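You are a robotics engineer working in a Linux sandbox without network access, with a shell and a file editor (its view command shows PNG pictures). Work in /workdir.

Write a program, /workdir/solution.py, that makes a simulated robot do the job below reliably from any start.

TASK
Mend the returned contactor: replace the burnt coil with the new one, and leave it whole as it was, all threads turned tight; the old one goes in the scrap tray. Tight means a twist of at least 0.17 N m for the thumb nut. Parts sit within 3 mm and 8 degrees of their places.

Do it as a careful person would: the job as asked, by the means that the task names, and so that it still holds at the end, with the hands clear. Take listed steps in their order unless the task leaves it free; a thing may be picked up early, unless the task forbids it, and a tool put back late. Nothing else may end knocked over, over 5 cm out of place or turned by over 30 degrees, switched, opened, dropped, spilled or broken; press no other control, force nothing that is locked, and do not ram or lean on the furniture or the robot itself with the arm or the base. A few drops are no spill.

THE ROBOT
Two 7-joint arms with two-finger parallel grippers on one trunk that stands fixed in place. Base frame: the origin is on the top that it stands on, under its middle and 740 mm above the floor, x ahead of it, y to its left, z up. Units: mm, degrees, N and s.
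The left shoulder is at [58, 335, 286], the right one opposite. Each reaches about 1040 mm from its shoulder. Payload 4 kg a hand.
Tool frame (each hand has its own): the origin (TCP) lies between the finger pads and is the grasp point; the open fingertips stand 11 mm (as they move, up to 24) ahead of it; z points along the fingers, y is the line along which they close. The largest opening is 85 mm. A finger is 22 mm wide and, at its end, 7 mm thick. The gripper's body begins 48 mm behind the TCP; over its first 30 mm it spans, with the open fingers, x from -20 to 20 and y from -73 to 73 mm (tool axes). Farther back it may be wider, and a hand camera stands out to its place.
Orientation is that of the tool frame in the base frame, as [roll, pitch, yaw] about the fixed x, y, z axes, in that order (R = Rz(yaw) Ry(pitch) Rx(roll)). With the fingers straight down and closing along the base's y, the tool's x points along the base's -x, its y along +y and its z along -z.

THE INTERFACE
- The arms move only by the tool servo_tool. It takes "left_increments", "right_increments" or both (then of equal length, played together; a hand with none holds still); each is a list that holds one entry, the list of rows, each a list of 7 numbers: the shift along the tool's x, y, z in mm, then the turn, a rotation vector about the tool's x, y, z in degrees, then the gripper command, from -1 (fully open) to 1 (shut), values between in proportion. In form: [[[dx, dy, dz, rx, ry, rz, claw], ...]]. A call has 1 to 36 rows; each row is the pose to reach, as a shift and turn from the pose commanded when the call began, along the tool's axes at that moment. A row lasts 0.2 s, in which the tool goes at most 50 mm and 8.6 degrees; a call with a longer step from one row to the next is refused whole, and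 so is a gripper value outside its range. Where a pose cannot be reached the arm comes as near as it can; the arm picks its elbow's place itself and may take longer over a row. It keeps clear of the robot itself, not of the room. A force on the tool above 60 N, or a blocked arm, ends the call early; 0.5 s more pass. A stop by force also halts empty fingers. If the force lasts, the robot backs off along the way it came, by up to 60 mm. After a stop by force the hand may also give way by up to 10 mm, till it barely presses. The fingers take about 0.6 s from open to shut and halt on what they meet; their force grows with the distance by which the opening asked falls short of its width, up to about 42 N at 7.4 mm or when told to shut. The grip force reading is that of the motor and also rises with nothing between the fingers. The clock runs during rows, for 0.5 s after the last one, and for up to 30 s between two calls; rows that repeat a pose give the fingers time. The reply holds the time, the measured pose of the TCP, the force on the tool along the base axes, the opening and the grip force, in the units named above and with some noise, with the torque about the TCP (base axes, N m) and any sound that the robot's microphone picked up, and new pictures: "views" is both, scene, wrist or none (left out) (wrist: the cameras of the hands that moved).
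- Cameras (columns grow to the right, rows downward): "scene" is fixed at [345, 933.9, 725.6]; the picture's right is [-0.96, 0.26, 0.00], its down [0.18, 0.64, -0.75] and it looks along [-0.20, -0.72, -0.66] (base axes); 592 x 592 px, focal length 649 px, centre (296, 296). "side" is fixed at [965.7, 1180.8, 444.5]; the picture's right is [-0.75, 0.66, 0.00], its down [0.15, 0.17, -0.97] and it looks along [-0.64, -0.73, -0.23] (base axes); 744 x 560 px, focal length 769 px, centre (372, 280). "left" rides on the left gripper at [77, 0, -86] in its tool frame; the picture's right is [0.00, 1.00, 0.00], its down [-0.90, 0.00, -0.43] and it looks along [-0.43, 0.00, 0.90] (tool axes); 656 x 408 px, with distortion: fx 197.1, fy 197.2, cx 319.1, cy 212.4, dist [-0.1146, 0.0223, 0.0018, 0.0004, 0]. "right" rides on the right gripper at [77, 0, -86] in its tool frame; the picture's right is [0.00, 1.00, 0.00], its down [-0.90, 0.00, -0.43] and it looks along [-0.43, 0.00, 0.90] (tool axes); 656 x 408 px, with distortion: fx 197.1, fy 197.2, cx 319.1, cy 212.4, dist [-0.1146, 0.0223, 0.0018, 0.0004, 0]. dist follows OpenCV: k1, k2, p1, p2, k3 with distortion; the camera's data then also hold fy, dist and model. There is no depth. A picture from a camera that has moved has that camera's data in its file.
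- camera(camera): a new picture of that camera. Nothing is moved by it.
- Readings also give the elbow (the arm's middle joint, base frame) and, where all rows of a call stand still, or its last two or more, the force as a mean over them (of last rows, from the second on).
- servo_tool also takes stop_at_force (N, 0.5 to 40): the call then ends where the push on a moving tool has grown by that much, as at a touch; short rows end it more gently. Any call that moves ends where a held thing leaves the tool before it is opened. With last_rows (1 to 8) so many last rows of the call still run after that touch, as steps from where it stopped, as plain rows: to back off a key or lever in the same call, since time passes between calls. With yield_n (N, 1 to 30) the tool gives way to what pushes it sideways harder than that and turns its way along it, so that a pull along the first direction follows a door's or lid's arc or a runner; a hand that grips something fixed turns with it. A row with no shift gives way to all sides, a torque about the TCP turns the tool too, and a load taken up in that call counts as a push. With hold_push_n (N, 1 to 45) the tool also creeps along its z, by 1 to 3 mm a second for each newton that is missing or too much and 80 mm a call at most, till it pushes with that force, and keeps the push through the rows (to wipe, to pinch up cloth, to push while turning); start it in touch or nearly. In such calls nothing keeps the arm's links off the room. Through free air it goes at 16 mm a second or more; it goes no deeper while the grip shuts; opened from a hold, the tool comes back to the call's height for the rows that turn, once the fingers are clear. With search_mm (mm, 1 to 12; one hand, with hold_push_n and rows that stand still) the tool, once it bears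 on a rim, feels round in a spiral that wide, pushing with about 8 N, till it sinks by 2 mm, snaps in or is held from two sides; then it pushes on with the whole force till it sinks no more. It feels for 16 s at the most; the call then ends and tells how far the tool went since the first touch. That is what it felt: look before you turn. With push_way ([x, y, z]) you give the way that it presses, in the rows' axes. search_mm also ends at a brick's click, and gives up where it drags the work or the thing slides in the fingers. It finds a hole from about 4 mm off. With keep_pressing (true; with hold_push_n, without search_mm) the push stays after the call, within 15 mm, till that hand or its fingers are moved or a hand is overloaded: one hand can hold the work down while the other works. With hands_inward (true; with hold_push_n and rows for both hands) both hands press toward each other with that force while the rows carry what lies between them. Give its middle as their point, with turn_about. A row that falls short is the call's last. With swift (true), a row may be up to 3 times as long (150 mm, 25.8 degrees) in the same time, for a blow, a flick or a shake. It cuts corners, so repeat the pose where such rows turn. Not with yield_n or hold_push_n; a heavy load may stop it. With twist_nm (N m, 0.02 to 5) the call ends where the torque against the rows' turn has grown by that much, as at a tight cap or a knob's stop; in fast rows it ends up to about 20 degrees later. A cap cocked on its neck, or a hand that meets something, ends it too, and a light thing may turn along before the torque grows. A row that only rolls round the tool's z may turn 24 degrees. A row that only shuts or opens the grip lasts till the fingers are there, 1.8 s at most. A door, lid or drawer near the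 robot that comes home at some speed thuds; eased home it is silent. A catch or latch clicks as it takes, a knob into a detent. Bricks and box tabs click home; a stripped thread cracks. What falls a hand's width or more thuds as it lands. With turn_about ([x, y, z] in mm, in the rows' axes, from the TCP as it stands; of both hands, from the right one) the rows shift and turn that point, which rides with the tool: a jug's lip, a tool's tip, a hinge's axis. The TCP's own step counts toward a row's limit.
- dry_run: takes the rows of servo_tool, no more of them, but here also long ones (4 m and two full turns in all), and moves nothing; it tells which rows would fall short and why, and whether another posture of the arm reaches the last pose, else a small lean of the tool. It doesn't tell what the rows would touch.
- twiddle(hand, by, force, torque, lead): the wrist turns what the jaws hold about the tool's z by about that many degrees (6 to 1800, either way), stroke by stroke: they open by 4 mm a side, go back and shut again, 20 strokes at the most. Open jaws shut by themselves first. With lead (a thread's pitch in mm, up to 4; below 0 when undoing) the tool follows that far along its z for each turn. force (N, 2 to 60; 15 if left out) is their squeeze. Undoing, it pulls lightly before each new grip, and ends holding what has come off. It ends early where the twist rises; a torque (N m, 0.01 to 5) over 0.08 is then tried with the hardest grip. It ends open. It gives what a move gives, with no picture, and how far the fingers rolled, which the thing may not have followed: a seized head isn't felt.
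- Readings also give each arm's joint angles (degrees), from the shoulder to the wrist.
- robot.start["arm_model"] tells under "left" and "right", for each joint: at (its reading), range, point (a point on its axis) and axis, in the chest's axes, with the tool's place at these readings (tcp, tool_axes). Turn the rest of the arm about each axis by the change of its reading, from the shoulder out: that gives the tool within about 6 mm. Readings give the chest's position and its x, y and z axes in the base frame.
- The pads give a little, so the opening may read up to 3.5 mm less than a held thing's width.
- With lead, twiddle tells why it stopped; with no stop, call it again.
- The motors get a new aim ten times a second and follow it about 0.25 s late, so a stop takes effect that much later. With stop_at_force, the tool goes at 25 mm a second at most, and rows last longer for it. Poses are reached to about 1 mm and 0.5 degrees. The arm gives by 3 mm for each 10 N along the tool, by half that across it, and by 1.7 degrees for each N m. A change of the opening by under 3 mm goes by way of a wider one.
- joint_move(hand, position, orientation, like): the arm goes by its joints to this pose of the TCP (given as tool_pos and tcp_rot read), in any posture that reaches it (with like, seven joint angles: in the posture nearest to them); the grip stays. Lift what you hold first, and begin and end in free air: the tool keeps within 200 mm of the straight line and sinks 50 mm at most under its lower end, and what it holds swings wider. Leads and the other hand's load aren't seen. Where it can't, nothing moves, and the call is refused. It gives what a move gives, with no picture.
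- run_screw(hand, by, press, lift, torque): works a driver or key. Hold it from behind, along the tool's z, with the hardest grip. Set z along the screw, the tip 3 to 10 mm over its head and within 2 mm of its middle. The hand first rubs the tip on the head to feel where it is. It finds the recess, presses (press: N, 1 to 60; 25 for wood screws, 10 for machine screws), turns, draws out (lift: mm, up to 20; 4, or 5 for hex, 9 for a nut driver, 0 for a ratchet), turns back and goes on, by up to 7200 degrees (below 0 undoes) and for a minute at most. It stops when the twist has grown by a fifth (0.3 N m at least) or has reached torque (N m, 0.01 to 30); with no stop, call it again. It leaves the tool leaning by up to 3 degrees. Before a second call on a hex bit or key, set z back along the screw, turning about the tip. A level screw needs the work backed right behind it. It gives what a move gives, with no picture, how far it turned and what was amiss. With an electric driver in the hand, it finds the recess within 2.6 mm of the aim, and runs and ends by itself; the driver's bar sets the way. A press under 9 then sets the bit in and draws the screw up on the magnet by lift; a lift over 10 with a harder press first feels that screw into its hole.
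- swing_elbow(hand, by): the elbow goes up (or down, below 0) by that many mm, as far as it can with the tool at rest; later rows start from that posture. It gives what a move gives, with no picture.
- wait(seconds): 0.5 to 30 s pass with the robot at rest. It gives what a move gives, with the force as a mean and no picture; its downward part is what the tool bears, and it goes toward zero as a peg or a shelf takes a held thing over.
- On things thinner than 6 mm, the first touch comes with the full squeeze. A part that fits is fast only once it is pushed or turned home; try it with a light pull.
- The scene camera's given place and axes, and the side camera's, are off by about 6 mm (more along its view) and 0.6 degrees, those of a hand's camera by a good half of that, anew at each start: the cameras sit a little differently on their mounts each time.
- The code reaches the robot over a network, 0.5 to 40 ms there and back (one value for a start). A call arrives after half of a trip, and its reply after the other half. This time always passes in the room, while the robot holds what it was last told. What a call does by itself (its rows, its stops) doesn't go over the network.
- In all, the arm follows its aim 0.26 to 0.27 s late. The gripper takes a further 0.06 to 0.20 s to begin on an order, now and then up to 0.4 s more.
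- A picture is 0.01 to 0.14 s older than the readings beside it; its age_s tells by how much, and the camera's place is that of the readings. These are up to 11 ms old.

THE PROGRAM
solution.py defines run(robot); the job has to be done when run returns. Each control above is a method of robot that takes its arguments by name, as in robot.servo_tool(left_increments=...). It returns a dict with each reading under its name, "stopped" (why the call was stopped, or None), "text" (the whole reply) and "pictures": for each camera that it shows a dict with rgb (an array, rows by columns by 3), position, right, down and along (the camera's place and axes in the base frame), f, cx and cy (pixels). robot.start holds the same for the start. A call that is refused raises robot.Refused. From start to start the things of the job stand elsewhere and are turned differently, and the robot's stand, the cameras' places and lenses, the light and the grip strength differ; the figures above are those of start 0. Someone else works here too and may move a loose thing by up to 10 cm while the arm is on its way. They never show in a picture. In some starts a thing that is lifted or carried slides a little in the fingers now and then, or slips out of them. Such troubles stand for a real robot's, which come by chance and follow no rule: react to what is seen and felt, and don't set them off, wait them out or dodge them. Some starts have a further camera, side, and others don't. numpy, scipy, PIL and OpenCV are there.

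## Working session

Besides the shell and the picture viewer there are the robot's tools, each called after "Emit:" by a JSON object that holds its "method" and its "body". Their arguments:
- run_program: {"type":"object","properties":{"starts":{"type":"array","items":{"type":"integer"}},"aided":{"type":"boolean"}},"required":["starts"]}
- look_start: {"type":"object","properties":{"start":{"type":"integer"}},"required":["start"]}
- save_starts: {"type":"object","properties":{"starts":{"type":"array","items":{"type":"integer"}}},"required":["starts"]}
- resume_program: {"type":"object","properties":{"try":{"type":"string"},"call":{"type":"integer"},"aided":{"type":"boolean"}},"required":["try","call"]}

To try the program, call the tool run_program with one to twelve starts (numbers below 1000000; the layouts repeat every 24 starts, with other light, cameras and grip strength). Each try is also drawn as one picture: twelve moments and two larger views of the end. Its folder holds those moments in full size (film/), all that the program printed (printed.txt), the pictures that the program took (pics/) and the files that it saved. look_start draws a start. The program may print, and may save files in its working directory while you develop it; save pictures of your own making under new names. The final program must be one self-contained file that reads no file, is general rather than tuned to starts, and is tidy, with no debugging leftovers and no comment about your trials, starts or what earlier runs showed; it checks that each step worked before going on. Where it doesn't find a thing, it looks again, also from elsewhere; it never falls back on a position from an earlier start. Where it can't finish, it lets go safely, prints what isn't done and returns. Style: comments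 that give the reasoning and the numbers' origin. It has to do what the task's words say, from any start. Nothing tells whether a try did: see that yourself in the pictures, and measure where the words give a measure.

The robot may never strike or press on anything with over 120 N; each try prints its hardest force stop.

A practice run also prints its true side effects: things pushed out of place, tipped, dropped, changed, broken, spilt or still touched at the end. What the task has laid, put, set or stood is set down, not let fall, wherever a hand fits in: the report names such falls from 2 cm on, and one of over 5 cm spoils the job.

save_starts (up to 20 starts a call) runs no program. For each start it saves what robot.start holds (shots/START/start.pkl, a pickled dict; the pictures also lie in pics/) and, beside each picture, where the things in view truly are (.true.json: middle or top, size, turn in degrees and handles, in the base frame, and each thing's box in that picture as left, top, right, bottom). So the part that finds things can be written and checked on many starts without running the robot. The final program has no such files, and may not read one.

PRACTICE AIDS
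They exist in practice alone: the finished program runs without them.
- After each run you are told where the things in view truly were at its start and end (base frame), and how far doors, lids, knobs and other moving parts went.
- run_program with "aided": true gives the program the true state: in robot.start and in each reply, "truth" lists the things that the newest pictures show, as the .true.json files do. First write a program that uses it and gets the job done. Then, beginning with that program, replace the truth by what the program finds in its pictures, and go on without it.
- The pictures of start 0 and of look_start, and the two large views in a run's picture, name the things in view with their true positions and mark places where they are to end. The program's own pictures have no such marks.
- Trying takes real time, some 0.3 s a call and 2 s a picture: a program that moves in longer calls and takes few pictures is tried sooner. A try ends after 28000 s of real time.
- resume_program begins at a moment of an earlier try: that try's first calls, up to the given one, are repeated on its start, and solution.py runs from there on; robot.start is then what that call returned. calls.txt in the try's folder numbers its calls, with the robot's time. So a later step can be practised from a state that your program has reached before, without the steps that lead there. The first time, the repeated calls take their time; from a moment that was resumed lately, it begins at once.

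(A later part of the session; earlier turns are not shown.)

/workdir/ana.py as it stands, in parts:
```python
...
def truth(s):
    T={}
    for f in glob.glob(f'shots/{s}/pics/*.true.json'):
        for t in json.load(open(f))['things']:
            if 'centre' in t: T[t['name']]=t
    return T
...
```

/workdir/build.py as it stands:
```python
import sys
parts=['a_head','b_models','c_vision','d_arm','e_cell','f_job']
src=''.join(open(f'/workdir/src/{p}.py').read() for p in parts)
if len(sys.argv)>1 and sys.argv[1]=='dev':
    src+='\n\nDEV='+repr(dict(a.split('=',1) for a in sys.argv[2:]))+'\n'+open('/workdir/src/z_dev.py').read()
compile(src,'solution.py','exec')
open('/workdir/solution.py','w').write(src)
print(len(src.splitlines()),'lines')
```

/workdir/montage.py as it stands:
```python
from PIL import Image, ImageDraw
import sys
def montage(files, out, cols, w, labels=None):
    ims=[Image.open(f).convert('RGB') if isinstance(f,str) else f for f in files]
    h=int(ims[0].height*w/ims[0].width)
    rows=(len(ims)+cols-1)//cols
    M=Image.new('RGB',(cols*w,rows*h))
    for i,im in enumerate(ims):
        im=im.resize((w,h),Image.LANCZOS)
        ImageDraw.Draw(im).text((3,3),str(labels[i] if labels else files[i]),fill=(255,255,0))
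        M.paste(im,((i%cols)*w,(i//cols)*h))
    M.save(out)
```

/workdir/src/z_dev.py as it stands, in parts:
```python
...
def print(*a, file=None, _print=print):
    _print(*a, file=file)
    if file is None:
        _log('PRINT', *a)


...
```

```bash
cd /workdir && cat src/z_dev.py && cat mock.py && cat lg.sh && cat ed.py
```

```text
import os, time, pickle, traceback, functools
np.set_printoptions(precision=1, suppress=True, linewidth=200)
_LOG = open('log.txt', 'w', buffering=1)
os.makedirs('keep', exist_ok=True)
_S = dict(depth=0, n=0, pic=0, t=0.0, truth={}, cell=None, stack=[])
_NAMES = {'new coil': 'new coil', 'burnt coil': 'burnt coil', 'armature': 'sprung armature', 'head': 'contact head',
          'thumb nut': 'thumb nut', 'housing': 'magnet housing', 'jig': 'repair jig', 'board': 'spare coil kit board',
          'scrap tray': 'scrap tray', 'leaflet': 'coil change leaflet'}


def _log(*a):
    print(f"{_S['t']:6.1f} {time.process_time():5.0f}c " + '  ' * _S['depth'] + ' '.join(str(x) for x in a), file=_LOG)


def _p(T):
    if T is None:
        return 'None'
    return f'{T[:3, 3]} yaw {bearing(T[:3, 0]):.1f} tilt {tilt_of(T):.1f}'


def _err(th):
    if th.pose is None:
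        return f'{th.name}: unknown'
    ts = _S['truth'].get(_NAMES.get(th.name), [])
    o = f'{th.name}: c={th.centre} yaw {bearing(th.pose[:3, 0]):.1f} tilt {tilt_of(th.pose):.1f}'
    if ts:
        c = th.centre.copy()
        if 'coil' in th.name:
            c = apply(th.pose, th.shape.centre * (1, 1, 0) + 16.5 * Z)
        t = min(ts, key=lambda t: norm(c - t['centre']))
        o += f" | err {c - t['centre']} dyaw {wrap(bearing(th.pose[:3, 0]) - t['yaw']):.1f} true tilt {t['tilt']}"
    return o


def _short(a):
    if isinstance(a, Thing):
        return a.name
    if isinstance(a, Arm):
        return a.name
    if isinstance(a, Step):
        return f'Step({_short(a.grasp)} -> {_p(a.goal)} last={a.last})'
    if isinstance(a, Grasp):
        return f'Grasp({a.arm.name} at {a.pose[:3, 3]} y={a.pose[:3, 1]} z={a.pose[:3, 2]} w={a.width:.1f} o={a.opening:.0f})'
    if isinstance(a, np.ndarray):
        return _p(a) if a.shape == (4, 4) else str(a) if a.size < 7 else f'arr{a.shape}'
    if isinstance(a, (list, tuple)):
        if a and isinstance(a[0], View):
            return 'views' + str([getattr(v, 'idx', '-') for v in a])
        return '[' + ', '.join(_short(x) for x in a) + ']' if len(a) < 4 else f'list{len(a)}'
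    if isinstance(a, View):
        return f"view{getattr(a, 'idx', '-')}"
    if isinstance(a, (float, np.floating)):
        return f'{a:.2f}'
    return str(a)[:60]


def _trace(cls, name, quiet=False):
    f = getattr(cls, name)

    @functools.wraps(f)
    def g(self, *a, **k):
        head = f"{name}({', '.join(_short(x) for x in a)})"
        if not quiet:
            _log('>', head)
            _S['depth'] += 1
        _S['stack'].append(name + ':' + (a[0].name if a and isinstance(a[0], Thing) else ''))
        c0 = time.process_time()
        try:
            r = f(self, *a, **k)
        except Exception as e:
            _S['depth'] -= not quiet
            _S['stack'].pop()
            _log('!', name, type(e).__name__, e)
            raise
        _S['depth'] -= not quiet
        _S['stack'].pop()
        th = [x for x in a if isinstance(x, Thing)]
        cell = _S['cell']
        extra = ''
        if name in ('track_contactor', 'survey'):
            extra = _err(cell.housing)
        elif name == 'check_hold':
            extra = _err(a[0].held) + f' hold {a[0].hold[:3, 3]} {rotvec(_S["job"].grasp.pose[:3, :3] @ a[0].hold[:3, :3])}'
        elif name == 'find_surroundings':
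            for t in (cell.leaflet, cell.tray, cell.board, cell.new_coil):
                _log('   ', _err(t))
        elif th and name not in ('quality', 'candidates', 'recognise'):
            extra = _err(th[0])
        if name == 'candidates':
            r_ = ' '.join(f'{s:.2f}@{p[:2, 3]}/{bearing(p[:3, 0]):.0f}' for s, p in r)
        elif name == 'route':
            r_ = None if r is None else f'{len(r)} legs'
        else:
            r_ = _short(r)
        if name == 'route' and r is not None and time.process_time() - c0 < 1:
            return r
        _log('<' if not quiet else '=', head if quiet else name, '->', r_, extra, f'[{time.process_time() - c0:.1f}c]')
        return r
    setattr(cls, name, g)


for _n in ('survey', 'find_surroundings', 'look_at', 'recognise', 'examine', 'search', 'locate', 'confirm', 'track_contactor'):
    _trace(Cell, _n)
_trace(Cell, 'candidates', True)
_trace(Arm, 'route', True)
_trace(Planner, 'plan', True)
for _n in ('withdraw', 'close_in', 'take', 'lift', 'check_hold', 'set_down', 'insert', 'check_seat', 'move', 'find', 'unscrew',
           'tighten', 'draw_up', 'let_go'):
    _trace(Job, _n)
_agreement = agreement


def agreement(thing, views, others):
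    r = _agreement(thing, views, others)
    _log(f'. agree {thing.name} e={r[0]:.2f} c={r[1]:.2f} q={r[0] + r[1] / 2:.2f} at {_p(thing.pose)}')
    return r


_view_init = View.__init__


def _vi(self, picture, *a, **k):
    _view_init(self, picture, *a, **k)
    self.idx = picture.get('idx', '-')


View.__init__ = _vi


def _keep(reply, state):
    if 'truth' in reply:
        seen = {}
        for t in reply['truth']:
            if 'centre' in t:
                seen.setdefault(t['name'], []).append(t)
        _S['truth'].update(seen)
    for name, pic in (reply.get('pictures') or {}).items():
        pic['idx'] = _S['pic']
        cell = _S['cell']
        d = dict(tag='/'.join(_S['stack'][-2:]), cam=name, pic={**pic, 'rgb': cv2.imencode('.png', np.asarray(pic['rgb']))[1]},
                 truth=reply.get('truth'), reply={k: v for k, v in state.items() if k not in ('pictures', 'truth', 'text')})
        if cell:
            d['poses'] = [(t.name, t.pose) for t in (cell.jig, cell.housing, cell.tray, cell.board, cell.leaflet, *cell.parts)]
            d['fitted'] = [p.fitted for p in cell.parts]
            d['mounts'] = {a.name: (a.camera.mount, a.camera.stiffness) for a in cell.arms}
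            d['held'] = {a.name: (cell.parts.index(a.held), a.hold) for a in cell.arms if a.held}
        pickle.dump(d, open(f"keep/{_S['pic']:03d}.pkl", 'wb'))
        _S['pic'] += 1


class _Proxy:
    def __init__(self, robot):
        self._r, self.start, self.Refused = robot, robot.start, robot.Refused
        self._state = dict(robot.start)
        _keep(robot.start, self._state)

    def __getattr__(self, name):
        def call(**k):
            _S['n'] += 1
            if _S['t'] > float(DEV.get('limit', 1500)):
                raise SystemError('dev time limit')
            try:
                r = getattr(self._r, name)(**k)
            except Exception as e:
                _log('REFUSED', name, e, str(k)[:600])
                raise
            self._state.update(r)
            _S['t'] = r.get('t', _S['t'])
            if name == 'camera':
                _log(f"#{_S['n']} picture {_S['pic']} {k['camera']}")
            else:
                hand = k.get('hand') or (_S['cell'].worker.name if name == 'wait' and _S['cell'].worker else None) or ('left' if 'left_increments' in k else 'right')
                rows = k.get(hand + '_increments', [[]])[0]
                opt = {a: b for a, b in k.items() if 'increments' not in a and a != 'hand'}
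                s = self._state
                _log(f"#{_S['n']} {name[:5]} {hand[0]} n={len(rows)} {np.array(rows[-1][:6]) if rows else ''} {opt or ''} ->",
                     np.array(s[hand + '_tool_pos']), np.array(s[hand + '_tcp_rot']), 'F', np.array(s[hand + '_ft_force']),
                     'T', s[hand + '_ft_torque'][2], 'w', s[hand + '_grip_width'], s[hand + '_grip_force'],
                     'q', np.array(s[hand + '_joint angles']).round().astype(int)[[2, 3, 5, 6]], 'el%.0f' % _S['cell'].arms[hand == 'right'].posture(frame(s[hand + '_tool_pos'], Rotation.from_euler('xyz', s[hand + '_tcp_rot'], degrees=True).as_matrix())[None])[0][0].__sub__(s[hand + '_elbow']).__pow__(2).sum() ** .5,
                     ('STOP ' + r['stopped'][:50]) if r.get('stopped') else '', 'SHORT' if any('out of reach' in a for a in r) else '',
                     ('HEARD ' + str(r['heard'])) if r.get('heard') else '')
            _keep(r, self._state)
            return r
        return call


_job_init, _tasks, _run = Job.__init__, Job.tasks, run


def _ji(self, robot):
    _job_init(self, robot)
    _S['cell'], _S['job'] = self.cell, self


Job.__init__ = _ji
Job.tasks = lambda self: _tasks(self)[:int(DEV.get('tasks', 99))]
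if 'extra' in DEV:
    exec(open('/workdir/src/' + DEV['extra']).read())


def print(*a, file=None, _print=print):
    _print(*a, file=file)
    if file is None:
        _log('PRINT', *a)


def run(robot):
    try:
        _run(_Proxy(robot))
    except Exception:
        _log(traceback.format_exc())
        print(traceback.format_exc()[-400:])
    _log('END')
"""Kinematic mock with perfect vision: python3 mock.py LAYOUTS [drop chance] [seed]"""
from off import *
import random,traceback
NAMES={'new coil':'new_coil','spare coil kit board':'board','scrap tray':'tray'}
VERB=False
class M:
    Refused=Fake.Refused
    def __init__(s,start): s.start=start; s.calls=0; s.t=0; s.lifts=0; s.worst={}
    def camera(s,camera): return {'pictures':s.start['pictures']}
    def wait(s,seconds): return {'stopped':None}
    def swing_elbow(s,**k): return {}
    def servo_tool(s,stop_at_force=None,twist_nm=None,hold_push_n=None,**k):
        (key,(rows,)),=k.items(); h=key.split('_')[0]; arm=s.cell.arms[h=='right']; T0=arm.pose; stop=None; s.calls+=1
        assert len(rows)<=36
        prev=np.eye(4); w=float(arm.reading('grip_width')); tools=[]
        for r in rows:
            D=frame(r[:3],rot(r[3:6])); d=inv(prev)@D; prev=D; a=rotvec(d[:3,:3])
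            assert norm(d[:3,3])<=50 and (norm(a)<=8.6 or (norm(a[:2])<.01 and norm(a)<=24.001)),(d[:3,3],a)
            T=T0@D; w=(1-r[6])*42.5; s.t+=.2; tools.append(T)
            if arm.held:
                p=arm.held; P=T@arm.hold; low=apply(P,p.shape.hull)[:,2].min(); w=s.job.grasp.width
                inside=norm((inv(s.cell.housing.pose)@P)[:2,3]-p.seat[:2,3])<3
                floor=p.seat[2,3]+THREAD*(p.shape is NUT) if inside else 4*(TRAY.distance(apply(inv(s.cell.tray.pose),P[:3,3]*(1,1,0)))<2)
                if not inside:
                    pts,rad=arm.spheres(T[None],w); low=min(low,(pts[0,:,2]-rad).min())
                if stop_at_force and low<floor-.2 and r[2]>0: stop='touch'; break
                if s.slip and low>floor+20 and random.random()<.3: s.slip=False; s.lost=p; p.pose=P; w=(1-r[6])*42.5; stop='left the tool'; break
            elif s.job.closing: w=s.job.closing
        if twist_nm==.12: stop='twist'; T=T0
        room=arm.posture(np.array(tools))[3].min()
        if room<-6: print('   ROOM',round(room),T[:3,3])
        s.t+=.5
        return {'stopped':stop,h+'_tool_pos':T[:3,3],h+'_tcp_rot':Rotation.from_matrix(T[:3,:3]).as_euler('xyz',degrees=True),h+'_grip_width':w}
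def jp(s):
    e,w,_,_=s.posture(s.pose[None]); return [s.shoulder,s.shoulder,0,e[0],0,w[0],0]
_jp=Arm.joint_points
Arm.joint_points=lambda s: jp(s) if hasattr(s,'shoulder') else _jp(s)
Arm.elbow_drift=lambda s:0
Arm.look=lambda s:None
Cell.confirm=lambda s,i,v:0
Cell.track_contactor=lambda s,v:None
Job.check_hold=lambda s,a,v:None
Job.check_seat=lambda s,*a:None
Job.draw_up=lambda s,*a:True
_take=Job.take
def take(s,part,g):
    s.closing=g.width; _take(s,part,g); s.closing=0; r=s.cell.robot; r.lifts+=1; r.slip=random.random()<r.chance
    if VERB: print('   take',part.name,g.arm.name,part.centre,'up',part.pose[2,:3],'lean',angle_between((part.pose@g.pose)[:3,2],-Z).round())
Job.take=take
def scatter(cell,part):
    for _ in range(500):
        R=rot(random.uniform(0,360)*Z)@random.choice(part.attitudes); place=part.centre*(1,1,0)+rot(random.uniform(0,360)*Z)@X*random.uniform(20,130)
        P=Planner.resting(part,R,place); L=load_spheres(part.shape)
        if apply(inv(cell.jig.pose),place)[1]>-170 and gaps(apply(P,L[:,:3])[None],L[:,3],cell.things_but(part)+cell.fixtures())[0]>0: part.pose=P; return
def examine(s,item,point,others):
    n=len(s.look_at(point,max(item.shape.radius,40)+35,3))
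    if n<2: print('   VIEWS',n,item.name,point)
    item.sure=n>0; return n>0
Cell.examine=examine
def search(s,item,others=None):
    if getattr(s.robot,'lost',None) is item: scatter(s,item); s.robot.lost=None; s.robot.drops.append(f'{item.name} up{item.pose[2,:3]} at{apply(inv(s.jig.pose),item.centre)[:2].round()}')
    if not s.examine(item,item.centre,[]): raise Stuck('no view')
Cell.search=search
def setup(n):
    T=TRUTH[n]; r=M(ana.start(n)); r.slip=False; r.drops=[]; job=Job(r); job.closing=0; c=r.cell=job.cell; r.job=job
    def P(t,sh): R=rot(t['yaw']*Z); return frame(np.array(t['centre'])-R@sh.centre,R)
    h=T['contact head']; c.jig.pose=frame((*h['centre'][:2],0),rot(h['yaw']*Z)); c.place_housing(c.jig.pose)
    for k,a in NAMES.items():
        if k in T: it=getattr(c,a); it.pose=P(T[k],it.shape)
    if 'coil change leaflet' in T:
        t=T['coil change leaflet']; R=rot(t['yaw']*Z); c.leaflet.pose=frame(np.array([*t['centre'][:2],0])+R@(0,-95,0),R@LEAFLET_LEAN)
    for p in c.contactor()[2:]: p.sure=True
    above=np.array([c.housing.pose@frame((x,0,z),down(0)) for x in (-34,34) for z in (58,200)])
    c.worker=max(c.arms,key=lambda arm:-np.abs(norm(above[:,:2,3]-arm.shoulder[:2])-480).max())
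    return r,job
TRUTH={n:ana.truth(n) for n in ana.S}
if __name__=='__main__':
    L=ana.S if sys.argv[1]=='all' else [int(x) for x in sys.argv[1].split(',')]; VERB=len(L)==1
    for n in L:
        random.seed(n*1000+int(sys.argv[3]) if len(sys.argv)>3 else 0)
        miss=[k for k in ('contact head','new coil','scrap tray') if k not in TRUTH[n]]
        if miss: print(n,'no truth for',miss); continue
        r,job=setup(n); r.chance=float(sys.argv[2]) if len(sys.argv)>2 else 0; t0=time.time(); res='ok'
        try:
            for t in job.tasks()[1:]: job.persist(*t[1:],tries=5)
            job.let_go()
        except Stuck as e: res=f'STUCK {t[0]}: {e} LAST {r.drops[-1:]}'
        except Exception: res=traceback.format_exc()[-700:]
        print(n,job.cell.worker.name,res,'lifts',r.lifts,'drops',len(r.drops),'calls',r.calls,'t',round(r.t),'cpu',round(time.time()-t0),'strokes',[job.nut_grasp(k,True)[1] for k in job.cell.nuts] if res=='ok' else '',flush=True)
#!/bin/bash
# lg.sh RUN [level] [from-time] [to-time] [width]: 0 = outline, 1 = no calls, 2 = all
f=/workdir/runs/$1/log.txt; L=${2:-0}
awk -v a=${3:-0} -v b=${4:-99999} '($1+0>=a && $1+0<=b) || $2 !~ /c$/' $f | sed -E 's/ +/ /g; s/\[ /[/g; s/ \]/]/g; s/ tilt 0.0//g; s/ true tilt 0( |$)/ /; s/ \[0\.[0-9]c\]//; s/-> None //' |
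if [ $L = 0 ]; then grep -E '^ ?[0-9.]+ [0-9]+c (!|PRINT|REFUSED|END|< (move|unscrew|tighten|survey|find|locate|search)[ ]|= plan|= route)|Error|File|HEARD'
elif [ $L = 1 ]; then grep -vE '[0-9]c (\. agree|> (look_at|recognise|track_c|confirm|check_|take|lift|withdraw|find_s|examine)|< (look_at|withdraw|lift|take|close_in))' | grep -E -v '[0-9]c #.*[0-9]\] *$|picture [0-9]+ '
else grep -vE '[0-9]c (> (look_at|recognise|track_c|confirm)|< look_at)'; fi | sed -E "s/ servo ([lr]) n=/ \1/; s/\{.stop_at_force.: ([0-9.]+)\}/f\1/; s/STOP the force on.*/STOP/; s/(-?180\.|-?179\.[89]) -?0\.[0-2]? //; s/ -?0\. -?0\. -?0\.\]/]/" | cut -c1-${5:-190}
def ed(name,*pairs):
    p=f'/workdir/src/{name}.py'; s=open(p).read()
    for a,b in zip(pairs[::2],pairs[1::2]):
        if '…' in a:
            i0,i1=a.split('…'); assert s.count(i0)==1,(s.count(i0),i0); i=s.index(i0); j=s.index(i1,i+len(i0)); s=s[:i]+b+s[j:]
        else:
            assert s.count(a)==1,(s.count(a),a); s=s.replace(a,b)
    open(p,'w').write(s)
```

```bash
cd /workdir && cat ana.py off.py && ls runs shots && du -sh runs && df -h /workdir | tail -1 && nproc && free -g && python3 - <<'E'
import ana, numpy as np
for n in ana.S:
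    T=ana.truth(n)
    print(n, {k[:10]:(np.round(v['centre'][:2]).astype(int).tolist(), round(v['yaw'])) for k,v in T.items() if k in('contact head','new coil','scrap tray','coil change leaflet') })
E
```

```text
import json,glob,pickle,numpy as np
def truth(s):
    T={}
    for f in glob.glob(f'shots/{s}/pics/*.true.json'):
        for t in json.load(open(f))['things']:
            if 'centre' in t: T[t['name']]=t
    return T
def start(s): return pickle.load(open(f'shots/{s}/start.pkl','rb'))
S=[s for s in range(24) if s!=15]
if __name__=='__main__':
  for s in S:
    T=truth(s); h=T['contact head']; c=np.array(h['centre'][:2]); a=np.radians(h['yaw']); R=np.array([[np.cos(a),np.sin(a)],[-np.sin(a),np.cos(a)]])
    o=f'{s:2d} '
    for n in ('coil change leaflet','new coil','spare coil kit board','scrap tray','yellow box'):
        if n in T: o+=f" {n[:6]} {str((R@(np.array(T[n]['centre'][:2])-c)).round().astype(int)):11s} {(T[n]['yaw']-h['yaw']+180)%360-180:5.0f}"
        else: o+=' '*25
    print(o, 'pole',(R@(-c)).round(), 'L',(R@([60,330]-c)).round())
import sys,glob,pickle,time
for f in ('a_head','b_models','c_vision','d_arm','e_cell','f_job'): exec(compile(open(f'/workdir/src/{f}.py').read(),f'/workdir/src/{f}.py','exec'))
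from montage import *
import ana
np.set_printoptions(precision=1,suppress=True,linewidth=170)
class Fake:
    class Refused(Exception): pass
    def __init__(s,start): s.start=start
if __name__=='__main__':
    st=ana.start(6); print(st.keys()); print(st['arm_model']['left'])
    c=Cell(Fake(st))
    for p in c.parts: print(p.name,len(p.attitudes),[np.round(R[2],2).tolist() for R in p.attitudes], len(resting_attitudes(p.shape)))
    for a in c.arms:
        print(a.shoulder,a.polar(a.aim),a.posture(a.aim[None]),a.reading('joint angles'),a.reading('elbow'),a.joint_points()[3])
def kload(run,i):
    s=pickle.load(open(glob.glob(f'/workdir/runs/{run}/keep')[0]+f'/{i:03d}.pkl','rb')); s['pic']['rgb']=cv2.imdecode(s['pic']['rgb'],1); return s
def kcount(run): return len(glob.glob(f'/workdir/runs/{run}/keep/*.pkl'))
def kcell(run,i,cell=None):
    """A cell in the state in which picture i was taken, and that view."""
    s=kload(run,i)
    if cell is None:
        ks=[kload(run,k) for k in range(4)]; cell=Cell(Fake({**ks[0]['reply'],'pictures':{k['cam']:k['pic'] for k in ks[::-1] if 'poses' not in k}}))
    cell.reply.update(s['reply'])
    if 'poses' in s:
        for t,(n,p) in zip((cell.jig,cell.housing,cell.tray,cell.board,cell.leaflet,*cell.parts),s['poses']): t.pose=p
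        for p,f in zip(cell.parts,s['fitted']): p.fitted=f
        for a in cell.arms:
            a.camera.mount,a.camera.stiffness=s['mounts'][a.name]; a.held=None; a.aim=a.pose; a.opening=float(a.reading('grip_width'))
            if a.name in s['held']: a.held,a.hold=cell.parts[s['held'][a.name][0]],s['held'][a.name][1]
    if s['cam'] in('left','right'):
        a=cell.arms[s['cam']=='right']
        cell.robot.camera=lambda camera: {'pictures':{camera:s['pic']}}
        v=a.look(); v.tool=a.pose
    else: v=cell.room_view(s['pic'])
    v.rgb=s['pic']['rgb']; v.truth=s['truth']; v.tag=s['tag']; v.idx=i
    return cell,v
def kviews(run,I):
    cell=None; V=[]
    for i in I:
        cell,v=kcell(run,i,cell); V.append(v)
    return cell,V
def overlay(v,things,others=(),size=500,centre=None,half=None):
    c=things[0].centre if centre is None else centre
    uv=v.project(c)[0]; h=half or things[0].shape.radius/v.pixel(c)*1.15; k=size/(2*h)
    M=np.array([[k,0,size/2-k*uv[0]],[0,k,size/2-k*uv[1]]])
    im=cv2.warpAffine(v.rgb,M,(size,size),flags=cv2.INTER_CUBIC); im=(255*(im/255.)**.75).astype('u1')
    for th in things:
        p,a,f,px,cl=match_edges(v,th,[t for t in (*things,*others) if t is not th],2)
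        for q,r,c_ in zip(v.project(p)[0],f/px,cl):
            q=M[:,:2]@q+M[:,2]; cv2.circle(im,(int(q[0]*16),int(q[1]*16)),24,(0,255,0) if abs(r)<.8 and c_>.4 else (255,0,255),-1,cv2.LINE_AA,4)
    return Image.fromarray(im)
def show(run,I,cols=3,w=520,crop=None):
    ims=[]
    for i in I:
        im=Image.fromarray(kload(run,i)['pic']['rgb'])
        if crop: im=im.crop(crop)
        elif im.size!=(656,408):
            c=Image.new('RGB',(656,408)); im.thumbnail((656,408)); c.paste(im); im=c
        ims.append(im)
    montage(ims,'/workdir/pics/m.png',cols,w,[f"{i} {kload(run,i)['tag']}" for i in I])
def diff(a,b):
    D=inv(b)@a; return np.r_[D[:3,3],rotvec(D[:3,:3])]
runs:
003_start1
004_start1
005_start1
006_start1
007_start1
008_start1
009_start1
010_start0
011_start6
012_start30
013_start54
013_start78
014_start102
014_start126
014_start150
014_start174
014_start54
014_start78
015_start174
015_start198
015_start222
015_start246
015_start270
015_start294
015_start318
015_start342
015_start366
015_start390
015_start54
015_start6
016_start174
016_start198
016_start246
016_start318
016_start414
016_start438
016_start54
016_start6
017_start54
017_start6
018_start0
018_start6
019_start126
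019_start2
019_start4
020_start6

shots:
0
1
10
11
12
13
14
16
17
18
19
2
20
21
22
23
3
4
5
6
7
8
9
699M	runs
/dev/vda        252G  2.2G   79G   3% /
2
               total        used        free      shared  buff/cache   available
Mem:               3           0           3           0           0           3
Swap:              0           0           0
0 {'new coil': ([68, -102], 25), 'contact he': ([110, 175], 90), 'scrap tray': ([191, 510], 127)}
1 {'new coil': ([480, 492], -78), 'contact he': ([364, 378], -135), 'coil chang': ([564, 235], -141), 'scrap tray': ([130, 132], -138)}
2 {'new coil': ([153, -420], 103), 'contact he': ([60, -175], 90)}
3 {'new coil': ([526, 711], -151), 'contact he': ([364, 378], -135), 'coil chang': ([569, 181], -124)}
4 {'new coil': ([197, 409], 98), 'contact he': ([140, 175], -90), 'coil chang': ([444, 205], -78), 'scrap tray': ([102, -177], -88)}
5 {'new coil': ([209, -444], 90), 'contact he': ([60, -175], 90)}
6 {'new coil': ([525, 639], 106), 'contact he': ([364, 378], -135), 'coil chang': ([612, 288], -136), 'scrap tray': ([104, 146], -148)}
7 {'new coil': ([700, 673], 164), 'contact he': ([364, 378], -135), 'coil chang': ([591, 209], -120), 'scrap tray': ([123, 130], -157)}
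8 {'new coil': ([182, 346], -173), 'contact he': ([140, 175], -90), 'coil chang': ([369, 202], -100)}
9 {'new coil': ([390, 566], 53), 'contact he': ([364, 378], -135), 'coil chang': ([522, 225], -122), 'scrap tray': ([126, 114], -130)}
10 {'new coil': ([197, 318], 80), 'contact he': ([140, 175], -90), 'coil chang': ([442, 132], -85)}
11 {'new coil': ([453, 435], -6), 'contact he': ([294, 378], -135), 'coil chang': ([522, 176], -122)}
12 {'new coil': ([253, 442], 149), 'contact he': ([329, 343], -135), 'coil chang': ([518, 147], -126), 'scrap tray': ([98, 117], -120)}
13 {'new coil': ([155, 465], -54), 'contact he': ([140, 175], -90), 'coil chang': ([438, 132], -76)}
14 {'new coil': ([53, -121], 75), 'contact he': ([110, 175], 90), 'scrap tray': ([188, 475], 58)}
16 {'new coil': ([221, 403], 37), 'contact he': ([140, 175], -90), 'coil chang': ([397, 96], -78)}
17 {'new coil': ([508, 543], 143), 'contact he': ([294, 378], -135), 'coil chang': ([503, 168], -129)}
18 {'new coil': ([87, -91], 64), 'contact he': ([10, 175], 90)}
19 {'new coil': ([495, 596], -10), 'contact he': ([364, 378], -135), 'coil chang': ([600, 198], -135), 'scrap tray': ([96, 163], -127)}
20 {'new coil': ([353, 291], -52), 'contact he': ([294, 378], -135), 'coil chang': ([440, 156], -129)}
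21 {'new coil': ([153, 371], -68), 'contact he': ([140, 175], -90), 'coil chang': ([444, 202], -81)}
22 {'new coil': ([248, 491], -118), 'contact he': ([140, 175], -90), 'coil chang': ([366, 76], -76)}
23 {'new coil': ([605, 508], -69), 'contact he': ([364, 378], -135), 'coil chang': ([504, 140], -121), 'scrap tray': ([115, 125], -125)}
```

View /workdir/start0/pics/000_scene.png

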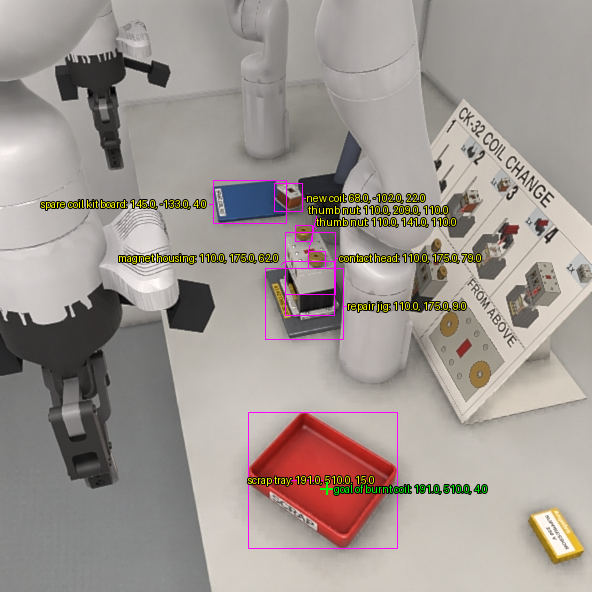

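```bash
cd /workdir && rm -rf runs/00[3-9]* runs/01[0-3]* runs/017* runs/018* runs/020* && python3 build.py dev && (nohup sh -c 'sleep 200; top -b -n 1 | head -20' > /tmp/top.txt 2>&1 &)
```

```text
2071 lines
```

Emit:
{"method": "run_program", "body": {"starts": [0,5,8,11,18,3], "aided": true}}

```text
start 0: the program ran to its end; ended at 437 s after 133 calls; force stops 0; side effects: none; picture: runs/021_start0/film.png
truly, at the start (base frame, mm): new coil middle [68.0, -102.0, 22.0], turned 25.0 degrees; contact head middle [110.0, 175.0, 79.0], turned 90.0 degrees; thumb nut middle [110.0, 141.0, 110.0], turned 90.0 degrees; thumb nut middle [110.0, 209.0, 110.0], turned 90.0 degrees; burnt coil middle [112.0, 175.0, 42.0], turned 90.0 degrees; scrap tray top [191.0, 510.0, 4.0], turned 127.0 degrees; magnet housing middle [110.0, 175.0, 62.0], turned 90.0 degrees; spare coil kit board middle [145.0, -133.0, 4.0], turned 85.0 degrees; repair jig middle [110.0, 175.0, 9.0], turned 90.0 degrees; scrap tray middle [191.0, 510.0, 15.0], turned 127.0 degrees
truly, at the end (base frame, mm): new coil middle [68.0, -102.0, 22.0], turned 25.0 degrees; contact head middle [110.0, 175.0, 79.0], turned 90.0 degrees; thumb nut middle [110.0, 141.0, 110.0], turned 90.0 degrees; thumb nut middle [110.0, 209.0, 110.0], turned 90.0 degrees; burnt coil middle [112.0, 175.0, 42.0], turned 90.0 degrees; scrap tray top [191.0, 510.0, 4.0], turned 127.0 degrees; magnet housing middle [110.0, 175.0, 62.0], turned 90.0 degrees; repair jig middle [110.0, 175.0, 9.0], turned 90.0 degrees; coil change leaflet middle [-119.0, 270.0, 133.0], turned 89.0 degrees; yellow box middle [-50.0, 655.0, 8.0], turned 91.0 degrees; scrap tray middle [191.0, 510.0, 15.0],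 turned 127.0 degrees
Trying again: the right arm fell short of a pose.
Trying again: the right arm fell short of a pose.
Trying again: the right arm fell short of a pose.
Trying again: the right arm fell short of a pose.
Trying again: the right arm fell short of a pose.
Trying again: the right arm fell short of a pose.
Trying again: the right arm fell short of a pose.
Trying again: the right arm fell short of a pose.
Stopped: the right arm fell short of a pose. Not done: find the contactor; find the new coil; undo a thumb nut; lay the nut aside; undo a thumb nut; lay the nut aside; lift off the head; lift out the armature; put the burnt coil in the scrap tray; fit the new coil; fit the armature; fit the head; put on and tighten a thumb nut; put on and tighten a thumb nut.

start 5: the program ran to its end; ended at 369 s after 147 calls; force stops 0; side effects: none; picture: runs/021_start5/film.png
truly, at the start (base frame, mm): new coil middle [209.0, -444.0, 17.0], turned 90.0 degrees; contact head middle [60.0, -175.0, 79.0], turned 90.0 degrees; thumb nut middle [60.0, -209.0, 110.0], turned 90.0 degrees; thumb nut middle [60.0, -141.0, 110.0], turned 90.0 degrees; burnt coil middle [61.0, -175.0, 42.0], turned 90.0 degrees; scrap tray top [134.0, 86.0, 4.0], turned 97.0 degrees; spare coil kit board middle [81.0, -517.0, 4.0], turned 125.0 degrees
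truly, at the end (base frame, mm): new coil middle [209.0, -444.0, 17.0], turned 90.0 degrees; contact head middle [60.0, -175.0, 79.0], turned 90.0 degrees; thumb nut middle [60.0, -209.0, 111.0], turned -54.0 degrees; thumb nut middle [-40.0, -175.0, 9.0], turned 48.0 degrees; burnt coil middle [62.0, -175.0, 42.0], turned 90.0 degrees; scrap tray top [134.0, 86.0, 4.0], turned 97.0 degrees; magnet housing middle [60.0, -175.0, 62.0], turned 90.0 degrees; repair jig middle [60.0, -175.0, 9.0], turned 90.0 degrees; coil change leaflet middle [-193.0, -302.0, 133.0], turned 102.0 degrees; scrap tray middle [134.0, 86.0, 15.0], turned 97.0 degrees; spare coil kit board middle [81.0, -517.0, 4.0], turned 125.0 degrees
Trying again: the left arm fell short of a pose.
Trying again: the left arm fell short of a pose.
Trying again: the left arm fell short of a pose.
Trying again: the left arm fell short of a pose.
Trying again: the left arm fell short of a pose.
Trying again: the left arm fell short of a pose.
Trying again: the left arm fell short of a pose.
Trying again: the left arm fell short of a pose.
Trying again: the left arm fell short of a pose.
Stopped: the left arm fell short of a pose. Not done: undo a thumb nut; lay the nut aside; lift off the head; lift out the armature; put the burnt coil in the scrap tray; fit the new coil; fit the armature; fit the head; put on and tighten a thumb nut; put on and tighten a thumb nut.

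start 8: the program ran to its end; ended at 399 s after 174 calls; force stops 0; side effects: none; picture: runs/021_start8/film.png
truly, at the start (base frame, mm): new coil middle [182.0, 346.0, 17.0], turned -173.0 degrees; contact head middle [140.0, 175.0, 79.0], turned -90.0 degrees; thumb nut middle [140.0, 209.0, 110.0], turned -90.0 degrees; thumb nut middle [140.0, 141.0, 110.0], turned -90.0 degrees; burnt coil middle [138.0, 175.0, 42.0], turned -90.0 degrees; scrap tray top [94.0, -188.0, 4.0], turned -97.0 degrees; coil change leaflet middle [369.0, 202.0, 133.0], turned -100.0 degrees; magnet housing middle [140.0, 175.0, 62.0], turned -90.0 degrees; repair jig middle [140.0, 175.0, 9.0], turned -90.0 degrees
truly, at the end (base frame, mm): new coil middle [182.0, 346.0, 17.0], turned -173.0 degrees; contact head middle [141.0, 175.0, 79.0], turned -90.0 degrees; thumb nut middle [140.0, 210.0, 114.0], turned 75.0 degrees; thumb nut middle [241.0, 236.0, 9.0], turned -98.0 degrees; burnt coil middle [139.0, 176.0, 42.0], turned -90.0 degrees; scrap tray top [94.0, -188.0, 4.0], turned -97.0 degrees; magnet housing middle [140.0, 176.0, 62.0], turned -90.0 degrees; repair jig middle [140.0, 175.0, 9.0], turned -90.0 degrees; coil change leaflet middle [369.0, 202.0, 133.0], turned -100.0 degrees; spare coil kit board middle [88.0, 453.0, 4.0], turned -90.0 degrees; scrap tray middle [94.0, -188.0, 15.0], turned -97.0 degrees
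Trying again: the right arm fell short of a pose.
Trying again: the right arm fell short of a pose.
Trying again: the right arm fell short of a pose.
Trying again: the right arm fell short of a pose.
Trying again: the right arm fell short of a pose.
Trying again: the right arm fell short of a pose.
Trying again: the right arm fell short of a pose.
Trying again: the right arm fell short of a pose.
Stopped: the right arm fell short of a pose. Not done: undo a thumb nut; lay the nut aside; lift off the head; lift out the armature; put the burnt coil in the scrap tray; fit the new coil; fit the armature; fit the head; put on and tighten a thumb nut; put on and tighten a thumb nut.

start 11: the program ran to its end; ended at 92 s after 39 calls; force stops 0; side effects: none; picture: runs/021_start11/film.png
truly, at the start (base frame, mm): new coil middle [453.0, 435.0, 17.0], turned -6.0 degrees; contact head middle [294.0, 378.0, 79.0], turned -135.0 degrees; thumb nut middle [318.0, 402.0, 110.0], turned -135.0 degrees; thumb nut middle [269.0, 354.0, 110.0], turned -135.0 degrees; burnt coil middle [292.0, 379.0, 42.0], turned -135.0 degrees; scrap tray top [94.0, 170.0, 4.0], turned -141.0 degrees; coil change leaflet middle [522.0, 176.0, 133.0], turned -122.0 degrees; magnet housing middle [294.0, 378.0, 62.0], turned -135.0 degrees; repair jig middle [294.0, 378.0, 9.0], turned -135.0 degrees; spare coil kit board middle [434.0, 621.0, 4.0], turned -147.0 degrees
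truly, at the end (base frame, mm): new coil middle [453.0, 435.0, 17.0], turned -6.0 degrees; contact head middle [294.0, 378.0, 79.0], turned -135.0 degrees; thumb nut middle [318.0, 402.0, 110.0], turned -135.0 degrees; thumb nut middle [269.0, 354.0, 110.0], turned -135.0 degrees; burnt coil middle [292.0, 379.0, 42.0], turned -135.0 degrees; scrap tray top [94.0, 170.0, 4.0], turned -141.0 degrees; spare coil kit board middle [434.0, 621.0, 4.0], turned -147.0 degrees; coil change leaflet middle [522.0, 176.0, 133.0], turned -122.0 degrees; magnet housing middle [294.0, 378.0, 62.0], turned -135.0 degrees; repair jig middle [294.0, 378.0, 9.0], turned -135.0 degrees; yellow box middle [67.0, -74.0, 8.0], turned -134.0 degrees
Stopped: there is no room to turn a thumb nut. Not done: undo a thumb nut; lay the nut aside; undo a thumb nut; lay the nut aside; lift off the head; lift out the armature; put the burnt coil in the scrap tray; fit the new coil; fit the armature; fit the head; put on and tighten a thumb nut; put on and tighten a thumb nut.

start 18: the program ran to its end; ended at 515 s after 177 calls; force stops 0; side effects: none; picture: runs/021_start18/film.png
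truly, at the start (base frame, mm): new coil middle [87.0, -91.0, 25.0], turned 64.0 degrees; contact head middle [10.0, 175.0, 79.0], turned 90.0 degrees; thumb nut middle [10.0, 141.0, 110.0], turned 90.0 degrees; thumb nut middle [10.0, 209.0, 110.0], turned 90.0 degrees; burnt coil middle [12.0, 175.0, 42.0], turned 90.0 degrees; scrap tray top [40.0, 490.0, 4.0], turned 96.0 degrees
truly, at the end (base frame, mm): new coil middle [87.0, -91.0, 25.0], turned 64.0 degrees; sprung armature middle [10.0, 176.0, 70.0], turned 90.0 degrees; contact head middle [130.0, 56.0, 23.0], turned 60.0 degrees; thumb nut middle [109.0, 175.0, 9.0], turned -18.0 degrees; thumb nut middle [-49.0, 314.0, 9.0], turned 80.0 degrees; burnt coil middle [11.0, 176.0, 42.0], turned 90.0 degrees; scrap tray top [40.0, 490.0, 4.0], turned 96.0 degrees; magnet housing middle [10.0, 176.0, 62.0], turned 90.0 degrees; repair jig middle [10.0, 175.0, 9.0], turned 90.0 degrees; coil change leaflet middle [-261.0, 281.0, 133.0], turned 86.0 degrees; scrap tray middle [40.0, 490.0, 15.0], turned 96.0 degrees; spare coil kit board middle [57.0, -141.0, 4.0], turned 116.0 degrees
Trying again: the right arm fell short of a pose.
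Trying again: the right arm has no free way.
Trying again: the right arm has no free way.
Trying again: the right arm has no free way.
Trying again: the right arm has no free way.
Trying again: the right arm has no free way.
Trying again: the right arm has no free way.
Trying again: the right arm has no free way.
Trying again: the right arm has no free way.
Trying again: the right arm has no free way.
Stopped: the right arm has no free way. Not done: lift out the armature; put the burnt coil in the scrap tray; fit the new coil; fit the armature; fit the head; put on and tighten a thumb nut; put on and tighten a thumb nut.

start 3: the program ran to its end; ended at 1500 s after 916 calls; force stops 0; side effects: rw head is still touched; picture: runs/021_start3/film.png
truly, at the start (base frame, mm): new coil middle [526.0, 711.0, 21.0], turned -151.0 degrees; contact head middle [364.0, 378.0, 79.0], turned -135.0 degrees; thumb nut middle [388.0, 402.0, 110.0], turned -135.0 degrees; thumb nut middle [340.0, 354.0, 110.0], turned -135.0 degrees; burnt coil middle [363.0, 379.0, 42.0], turned -135.0 degrees; scrap tray top [125.0, 140.0, 4.0], turned -124.0 degrees; spare coil kit board middle [558.0, 629.0, 4.0], turned -171.0 degrees; magnet housing middle [364.0, 378.0, 62.0], turned -135.0 degrees; coil change leaflet middle [569.0, 181.0, 133.0], turned -124.0 degrees; repair jig middle [364.0, 378.0, 9.0], turned -135.0 degrees; yellow box middle [138.0, -74.0, 8.0], turned -134.0 degrees
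truly, at the end (base frame, mm): new coil middle [362.0, 379.0, 42.0], turned -135.0 degrees; sprung armature middle [363.0, 378.0, 70.0], turned -135.0 degrees; contact head middle [492.0, 476.0, 83.0], turned -135.0 degrees; thumb nut middle [395.0, 265.0, 9.0], turned 82.0 degrees; thumb nut middle [433.0, 303.0, 9.0], turned 98.0 degrees; burnt coil middle [128.0, 135.0, 21.0], turned 178.0 degrees; scrap tray top [125.0, 140.0, 4.0], turned -124.0 degrees; magnet housing middle [364.0, 378.0, 62.0], turned -135.0 degrees; repair jig middle [364.0, 378.0, 9.0], turned -135.0 degrees; spare coil kit board middle [558.0, 629.0, 4.0], turned -171.0 degrees; coil change leaflet middle [569.0, 181.0, 133.0], turned -124.0 degrees
Trying again: a part slipped out of the fingers.
Trying again: a part slipped out of the fingers.
Trying again: a part slipped out of the fingers.
Trying again: the head could not be brought to its place.
Trying again: the head could not be brought to its place.
Trying again: a part slipped out of the fingers.
Trying again: the head could not be brought to its place.
Trying again: a part slipped out of the fingers.
Trying again: the head could not be brought to its place.
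 813, in follow
    stopped = self.send(rows, **options)
  File "solution.py", line 792, in send
    reply = self.cell.call('servo_tool', **{f'{self.name}_increments': [rows.tolist()]}, **options)
  File "solution.py", line 955, in call
    reply = getattr(self.robot, control)(**arguments)
  File "solution.py", line 2019, in call
    raise SystemError('dev time limit')
SystemError: dev time limit
```

```bash
cd /workdir; cat /tmp/top.txt | head -14; grep -n -B6 -A3 SHORT runs/021_start0/log.txt | cut -c1-230 | head -40
```

```text
top - 14:55:12 up  1:57,  0 users,  load average: 1.31, 0.73, 0.35
Tasks: 102 total, 2 running, 100 sleep, 0 d-sleep, 0 stopped, 0 zombie
%Cpu(s): 48.8 us,  2.3 sy,  0.0 ni, 44.2 id,  2.3 wa,  0.0 hi,  0.0 si,  2.3 st 
MiB Mem :   3984.8 total,   2782.2 free,   1050.5 used,    376.7 buff/cache     
MiB Swap:      0.0 total,      0.0 free,      0.0 used.   2934.3 avail Mem 

  PID USER      PR  NI    VIRT    RES    SHR S  %CPU  %MEM     TIME+ COMMAND
 3036 agent     20   0  525588 219796  52672 R  94.1   5.4   0:41.07 python3.13
    1 root      10 -10   72352  18824  10068 S   5.0   0.5   0:23.75 process_a+
 3004 agent     20   0  473440 167472  52552 S   5.0   4.1   0:23.40 python3.13
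    2 root      20   0       0      0      0 S   0.0   0.0   0:00.00 kthreadd
    3 root      20   0       0      0      0 S   0.0   0.0   0:00.00 pool_work+
    4 root       0 -20       0      0      0 I   0.0   0.0   0:00.00 kworker/R+
    5 root       0 -20       0      0      0 I   0.0   0.0   0:00.00 kworker/R+
34-  37.6     9c     #13 servo l n=22 [-205.1  162.4   -9.9    0.     0.  -149.2]  -> [128.9 702.7 379.9] [179.9   0.   77.9] F [-0.4 -0.1 -0.3] T -0.01 w 85.2 0.2 q [25 84 88  6] el17   
35-  38.6     9c     #14 servo l n=2 [ 0.  -3.9 -0.1 -0.  -0.  -2.2]  -> [126.2 703.9 380. ] [179.9   0.   79.9] F [ 0.5 -0.3 -0.2] T 0.01 w 85.2 0.0 q [25 84 88  5] el18   
36-  42.8     9c     #15 servo r n=18 [-343.4   11.3   38.    -0.    -0.     0. ]  -> [115.7 245.3 332.3] [-179.8    0.   -60. ] F [-0.3  0.1 -0.3] T 0.02 w 85.2 0.0 q [  14   46   96 -140] el18   
37-  42.8     9c     #16 picture 10 right
38-  45.1     9c     #17 servo l n=8 [ -22.9 -130.     0.     0.    -0.   -20. ]  -> [ -6.4 704.5 379.6] [179.8   0.  100.1] F [ 0.  -0.1  0.6] T -0.01 w 85.2 0.2 q [35 84 88  7] el30   
39-  51.2    10c     #18 servo r n=24 [  52.2   -6.1  -48.     0.     0.  -146.5]  -> [147.3 203.6 380.2] [-179.9    0.    86.4] F [-0.2 -0.1  0. ] T -0.01 w 85.2 0.1 q [-14  47 100   2] el31   
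40:  53.1    10c     #19 servo r n=16 [ 40.2 -33.9  48.    0.   -0.  -63.5]  -> [127.1 230.1 380.1] [-180.    -0.1  127. ] F [-0.4 -0.1 -0.5] T 0.01 w 85.2 0.1 q [-21  38 104  38] el38  SHORT 
41:  54.7    10c     #20 swing r n=0  {'by': 300} -> [127.6 229.9 380.1] [180.    0.  126.9] F [0.5 0.1 0.3] T 0.04 w 85.2 0.1 q [  4  39 103  45] el1  SHORT 
42-  54.7    10c   ! look_at Mishap the right arm fell short of a pose
43-  54.7    10c ! survey Mishap the right arm fell short of a pose
44-  54.7    10c PRINT Trying again: the right arm fell short of a pose.
--
78-  82.8    26c       new coil: c=[  65.1 -102.9   15.6] yaw 20.0 tilt 0.0 | err [-2.9 -0.9 -5.4] dyaw -5.0 true tilt 12
79-  82.8    26c   < find_surroundings -> None  [11.0c]
80-  82.8    26c   > look_at([109.5 175.2  62. ], 270, 3, [right])
81- 101.6    26c     #34 servo r n=12 [ -57.9 -125.5   38.     0.    -0.     3.1]  -> [109.3 175.3 332. ] [-180.    -0.1  -29.8] F [-0.7 -0.3 -0.2] T 0.02 w 85.2 0.2 q [  10   66   87 -111] el13   
82- 101.6    26c     #35 picture 17 right
83- 106.1    26c     #36 servo l n=19 [ -3.7   9.3 -10.   -0.    0.  110. ]  -> [ -5.2 703.3 380.3] [-179.7   -0.1  100. ] F [ 0.3 -0.5 -0.4] T -0.01 w 85.2 0.1 q [-19  83  88  -4] el25   
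84: 111.1    26c     #37 servo r n=22 [ -28.5  -62.8    0.     0.     0.  -147.9]  -> [116.3 241.1 332.4] [180.    0.1 111.1] F [-0.5  0.2  0. ] T -0.03 w 85.2 0.2 q [-20  46  96  20] el43  SHORT 
85: 112.0    26c     #38 swing r n=0  {'by': 300} -> [116.3 241.1 332.7] [180.    0.1 111. ] F [-0.5 -0.2  1.1] T -0.02 w 85.2 0.1 q [-20  46  96  20] el43  SHORT 
86- 112.0    26c   ! look_at Mishap the right arm fell short of a pose
87- 112.0    26c ! survey Mishap the right arm fell short of a pose
88- 112.0    26c PRINT Trying again: the right arm fell short of a pose.
--
121- 140.8    50c       board: c=[ 144.  -132.8    4. ] yaw 84.4 tilt 0.0 | err [-1.   0.2  0. ] dyaw -0.6 true tilt 0
122- 140.8    50c       new coil: c=[  65.1 -103.7   15.6] yaw 20.0 tilt 0.0 | err [-2.9 -1.7 -5.4] dyaw -5.0 true tilt 12
123- 140.8    50c   < find_surroundings -> None  [16.0c]
124- 140.8    50c   > look_at([109.5 175.1  62. ], 270, 3, [right])
125- 166.8    50c     #52 servo r n=12 [ -47.4 -129.3   38.    -0.     0.     4.4]  -> [109.6 174.7 330.8] [-179.8   -0.1  -29.8] F [0.4 0.1 0.4] T 0.02 w 85.2 0.1 q [ -12   66   87 -118] el29   
126- 166.8    50c     #53 picture 24 right
127: 169.1    50c     #54 swing l n=0  {'by': 300} -> [ -3.7 694.6 370.1] [180.    0.  -10.2] F [ 1.1 -0.3 -0.4] T 0.01 w 85.2 0.0 q [-38  86  86 103] el43  SHORT 
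128- 173.5    50c     #55 servo l n=19 [  -3.8   -8.9   -9.9    0.     0.  -110.2]  -> [ -6.5 704.4 379.6] [179.9   0.2 100.1] F [-0.5  0.1 -0.4] T -0.03 w 85.2 0.0 q [-21  82  88  -4] el27   
129: 178.5    50c     #56 servo r n=22 [ -28.5  -62.8    0.     0.     0.  -147.9]  -> [116.2 240.4 331.4] [179.9  -0.1 111.7] F [ 0.6 -0.6 -0.1] T 0.0 w 85.2 0.1 q [-41  47  97  14] el83  SHORT 
130: 180.1    50c     #57 swing r n=0  {'by': 300} -> [115.  240.8 331.3] [179.9  -0.1 111.7] F [-0.7 -0.8  0.2] T 0.03 w 85.2 0.0 q [-17  47  95  22] el38  SHORT 
131- 180.1    50c   ! look_at Mishap the right arm fell short of a pose
132- 180.1    50c ! survey Mishap the right arm fell short of a pose
133- 180.1    50c PRINT Trying again: the right arm fell short of a pose.
--
138- 186.6    50c   #59 servo l n=19 [-10.5  -0.    9.7   0.3   0.  109.9]  -> [ -4.2 693.5 369.7] [-179.8    0.    -9.8] F [-0.1 -0.4  0.5] T 0.01 w 85.2 0.1 q [-37  86  86 104] el40   
139- 186.6    50c   #60 picture 25 left
```

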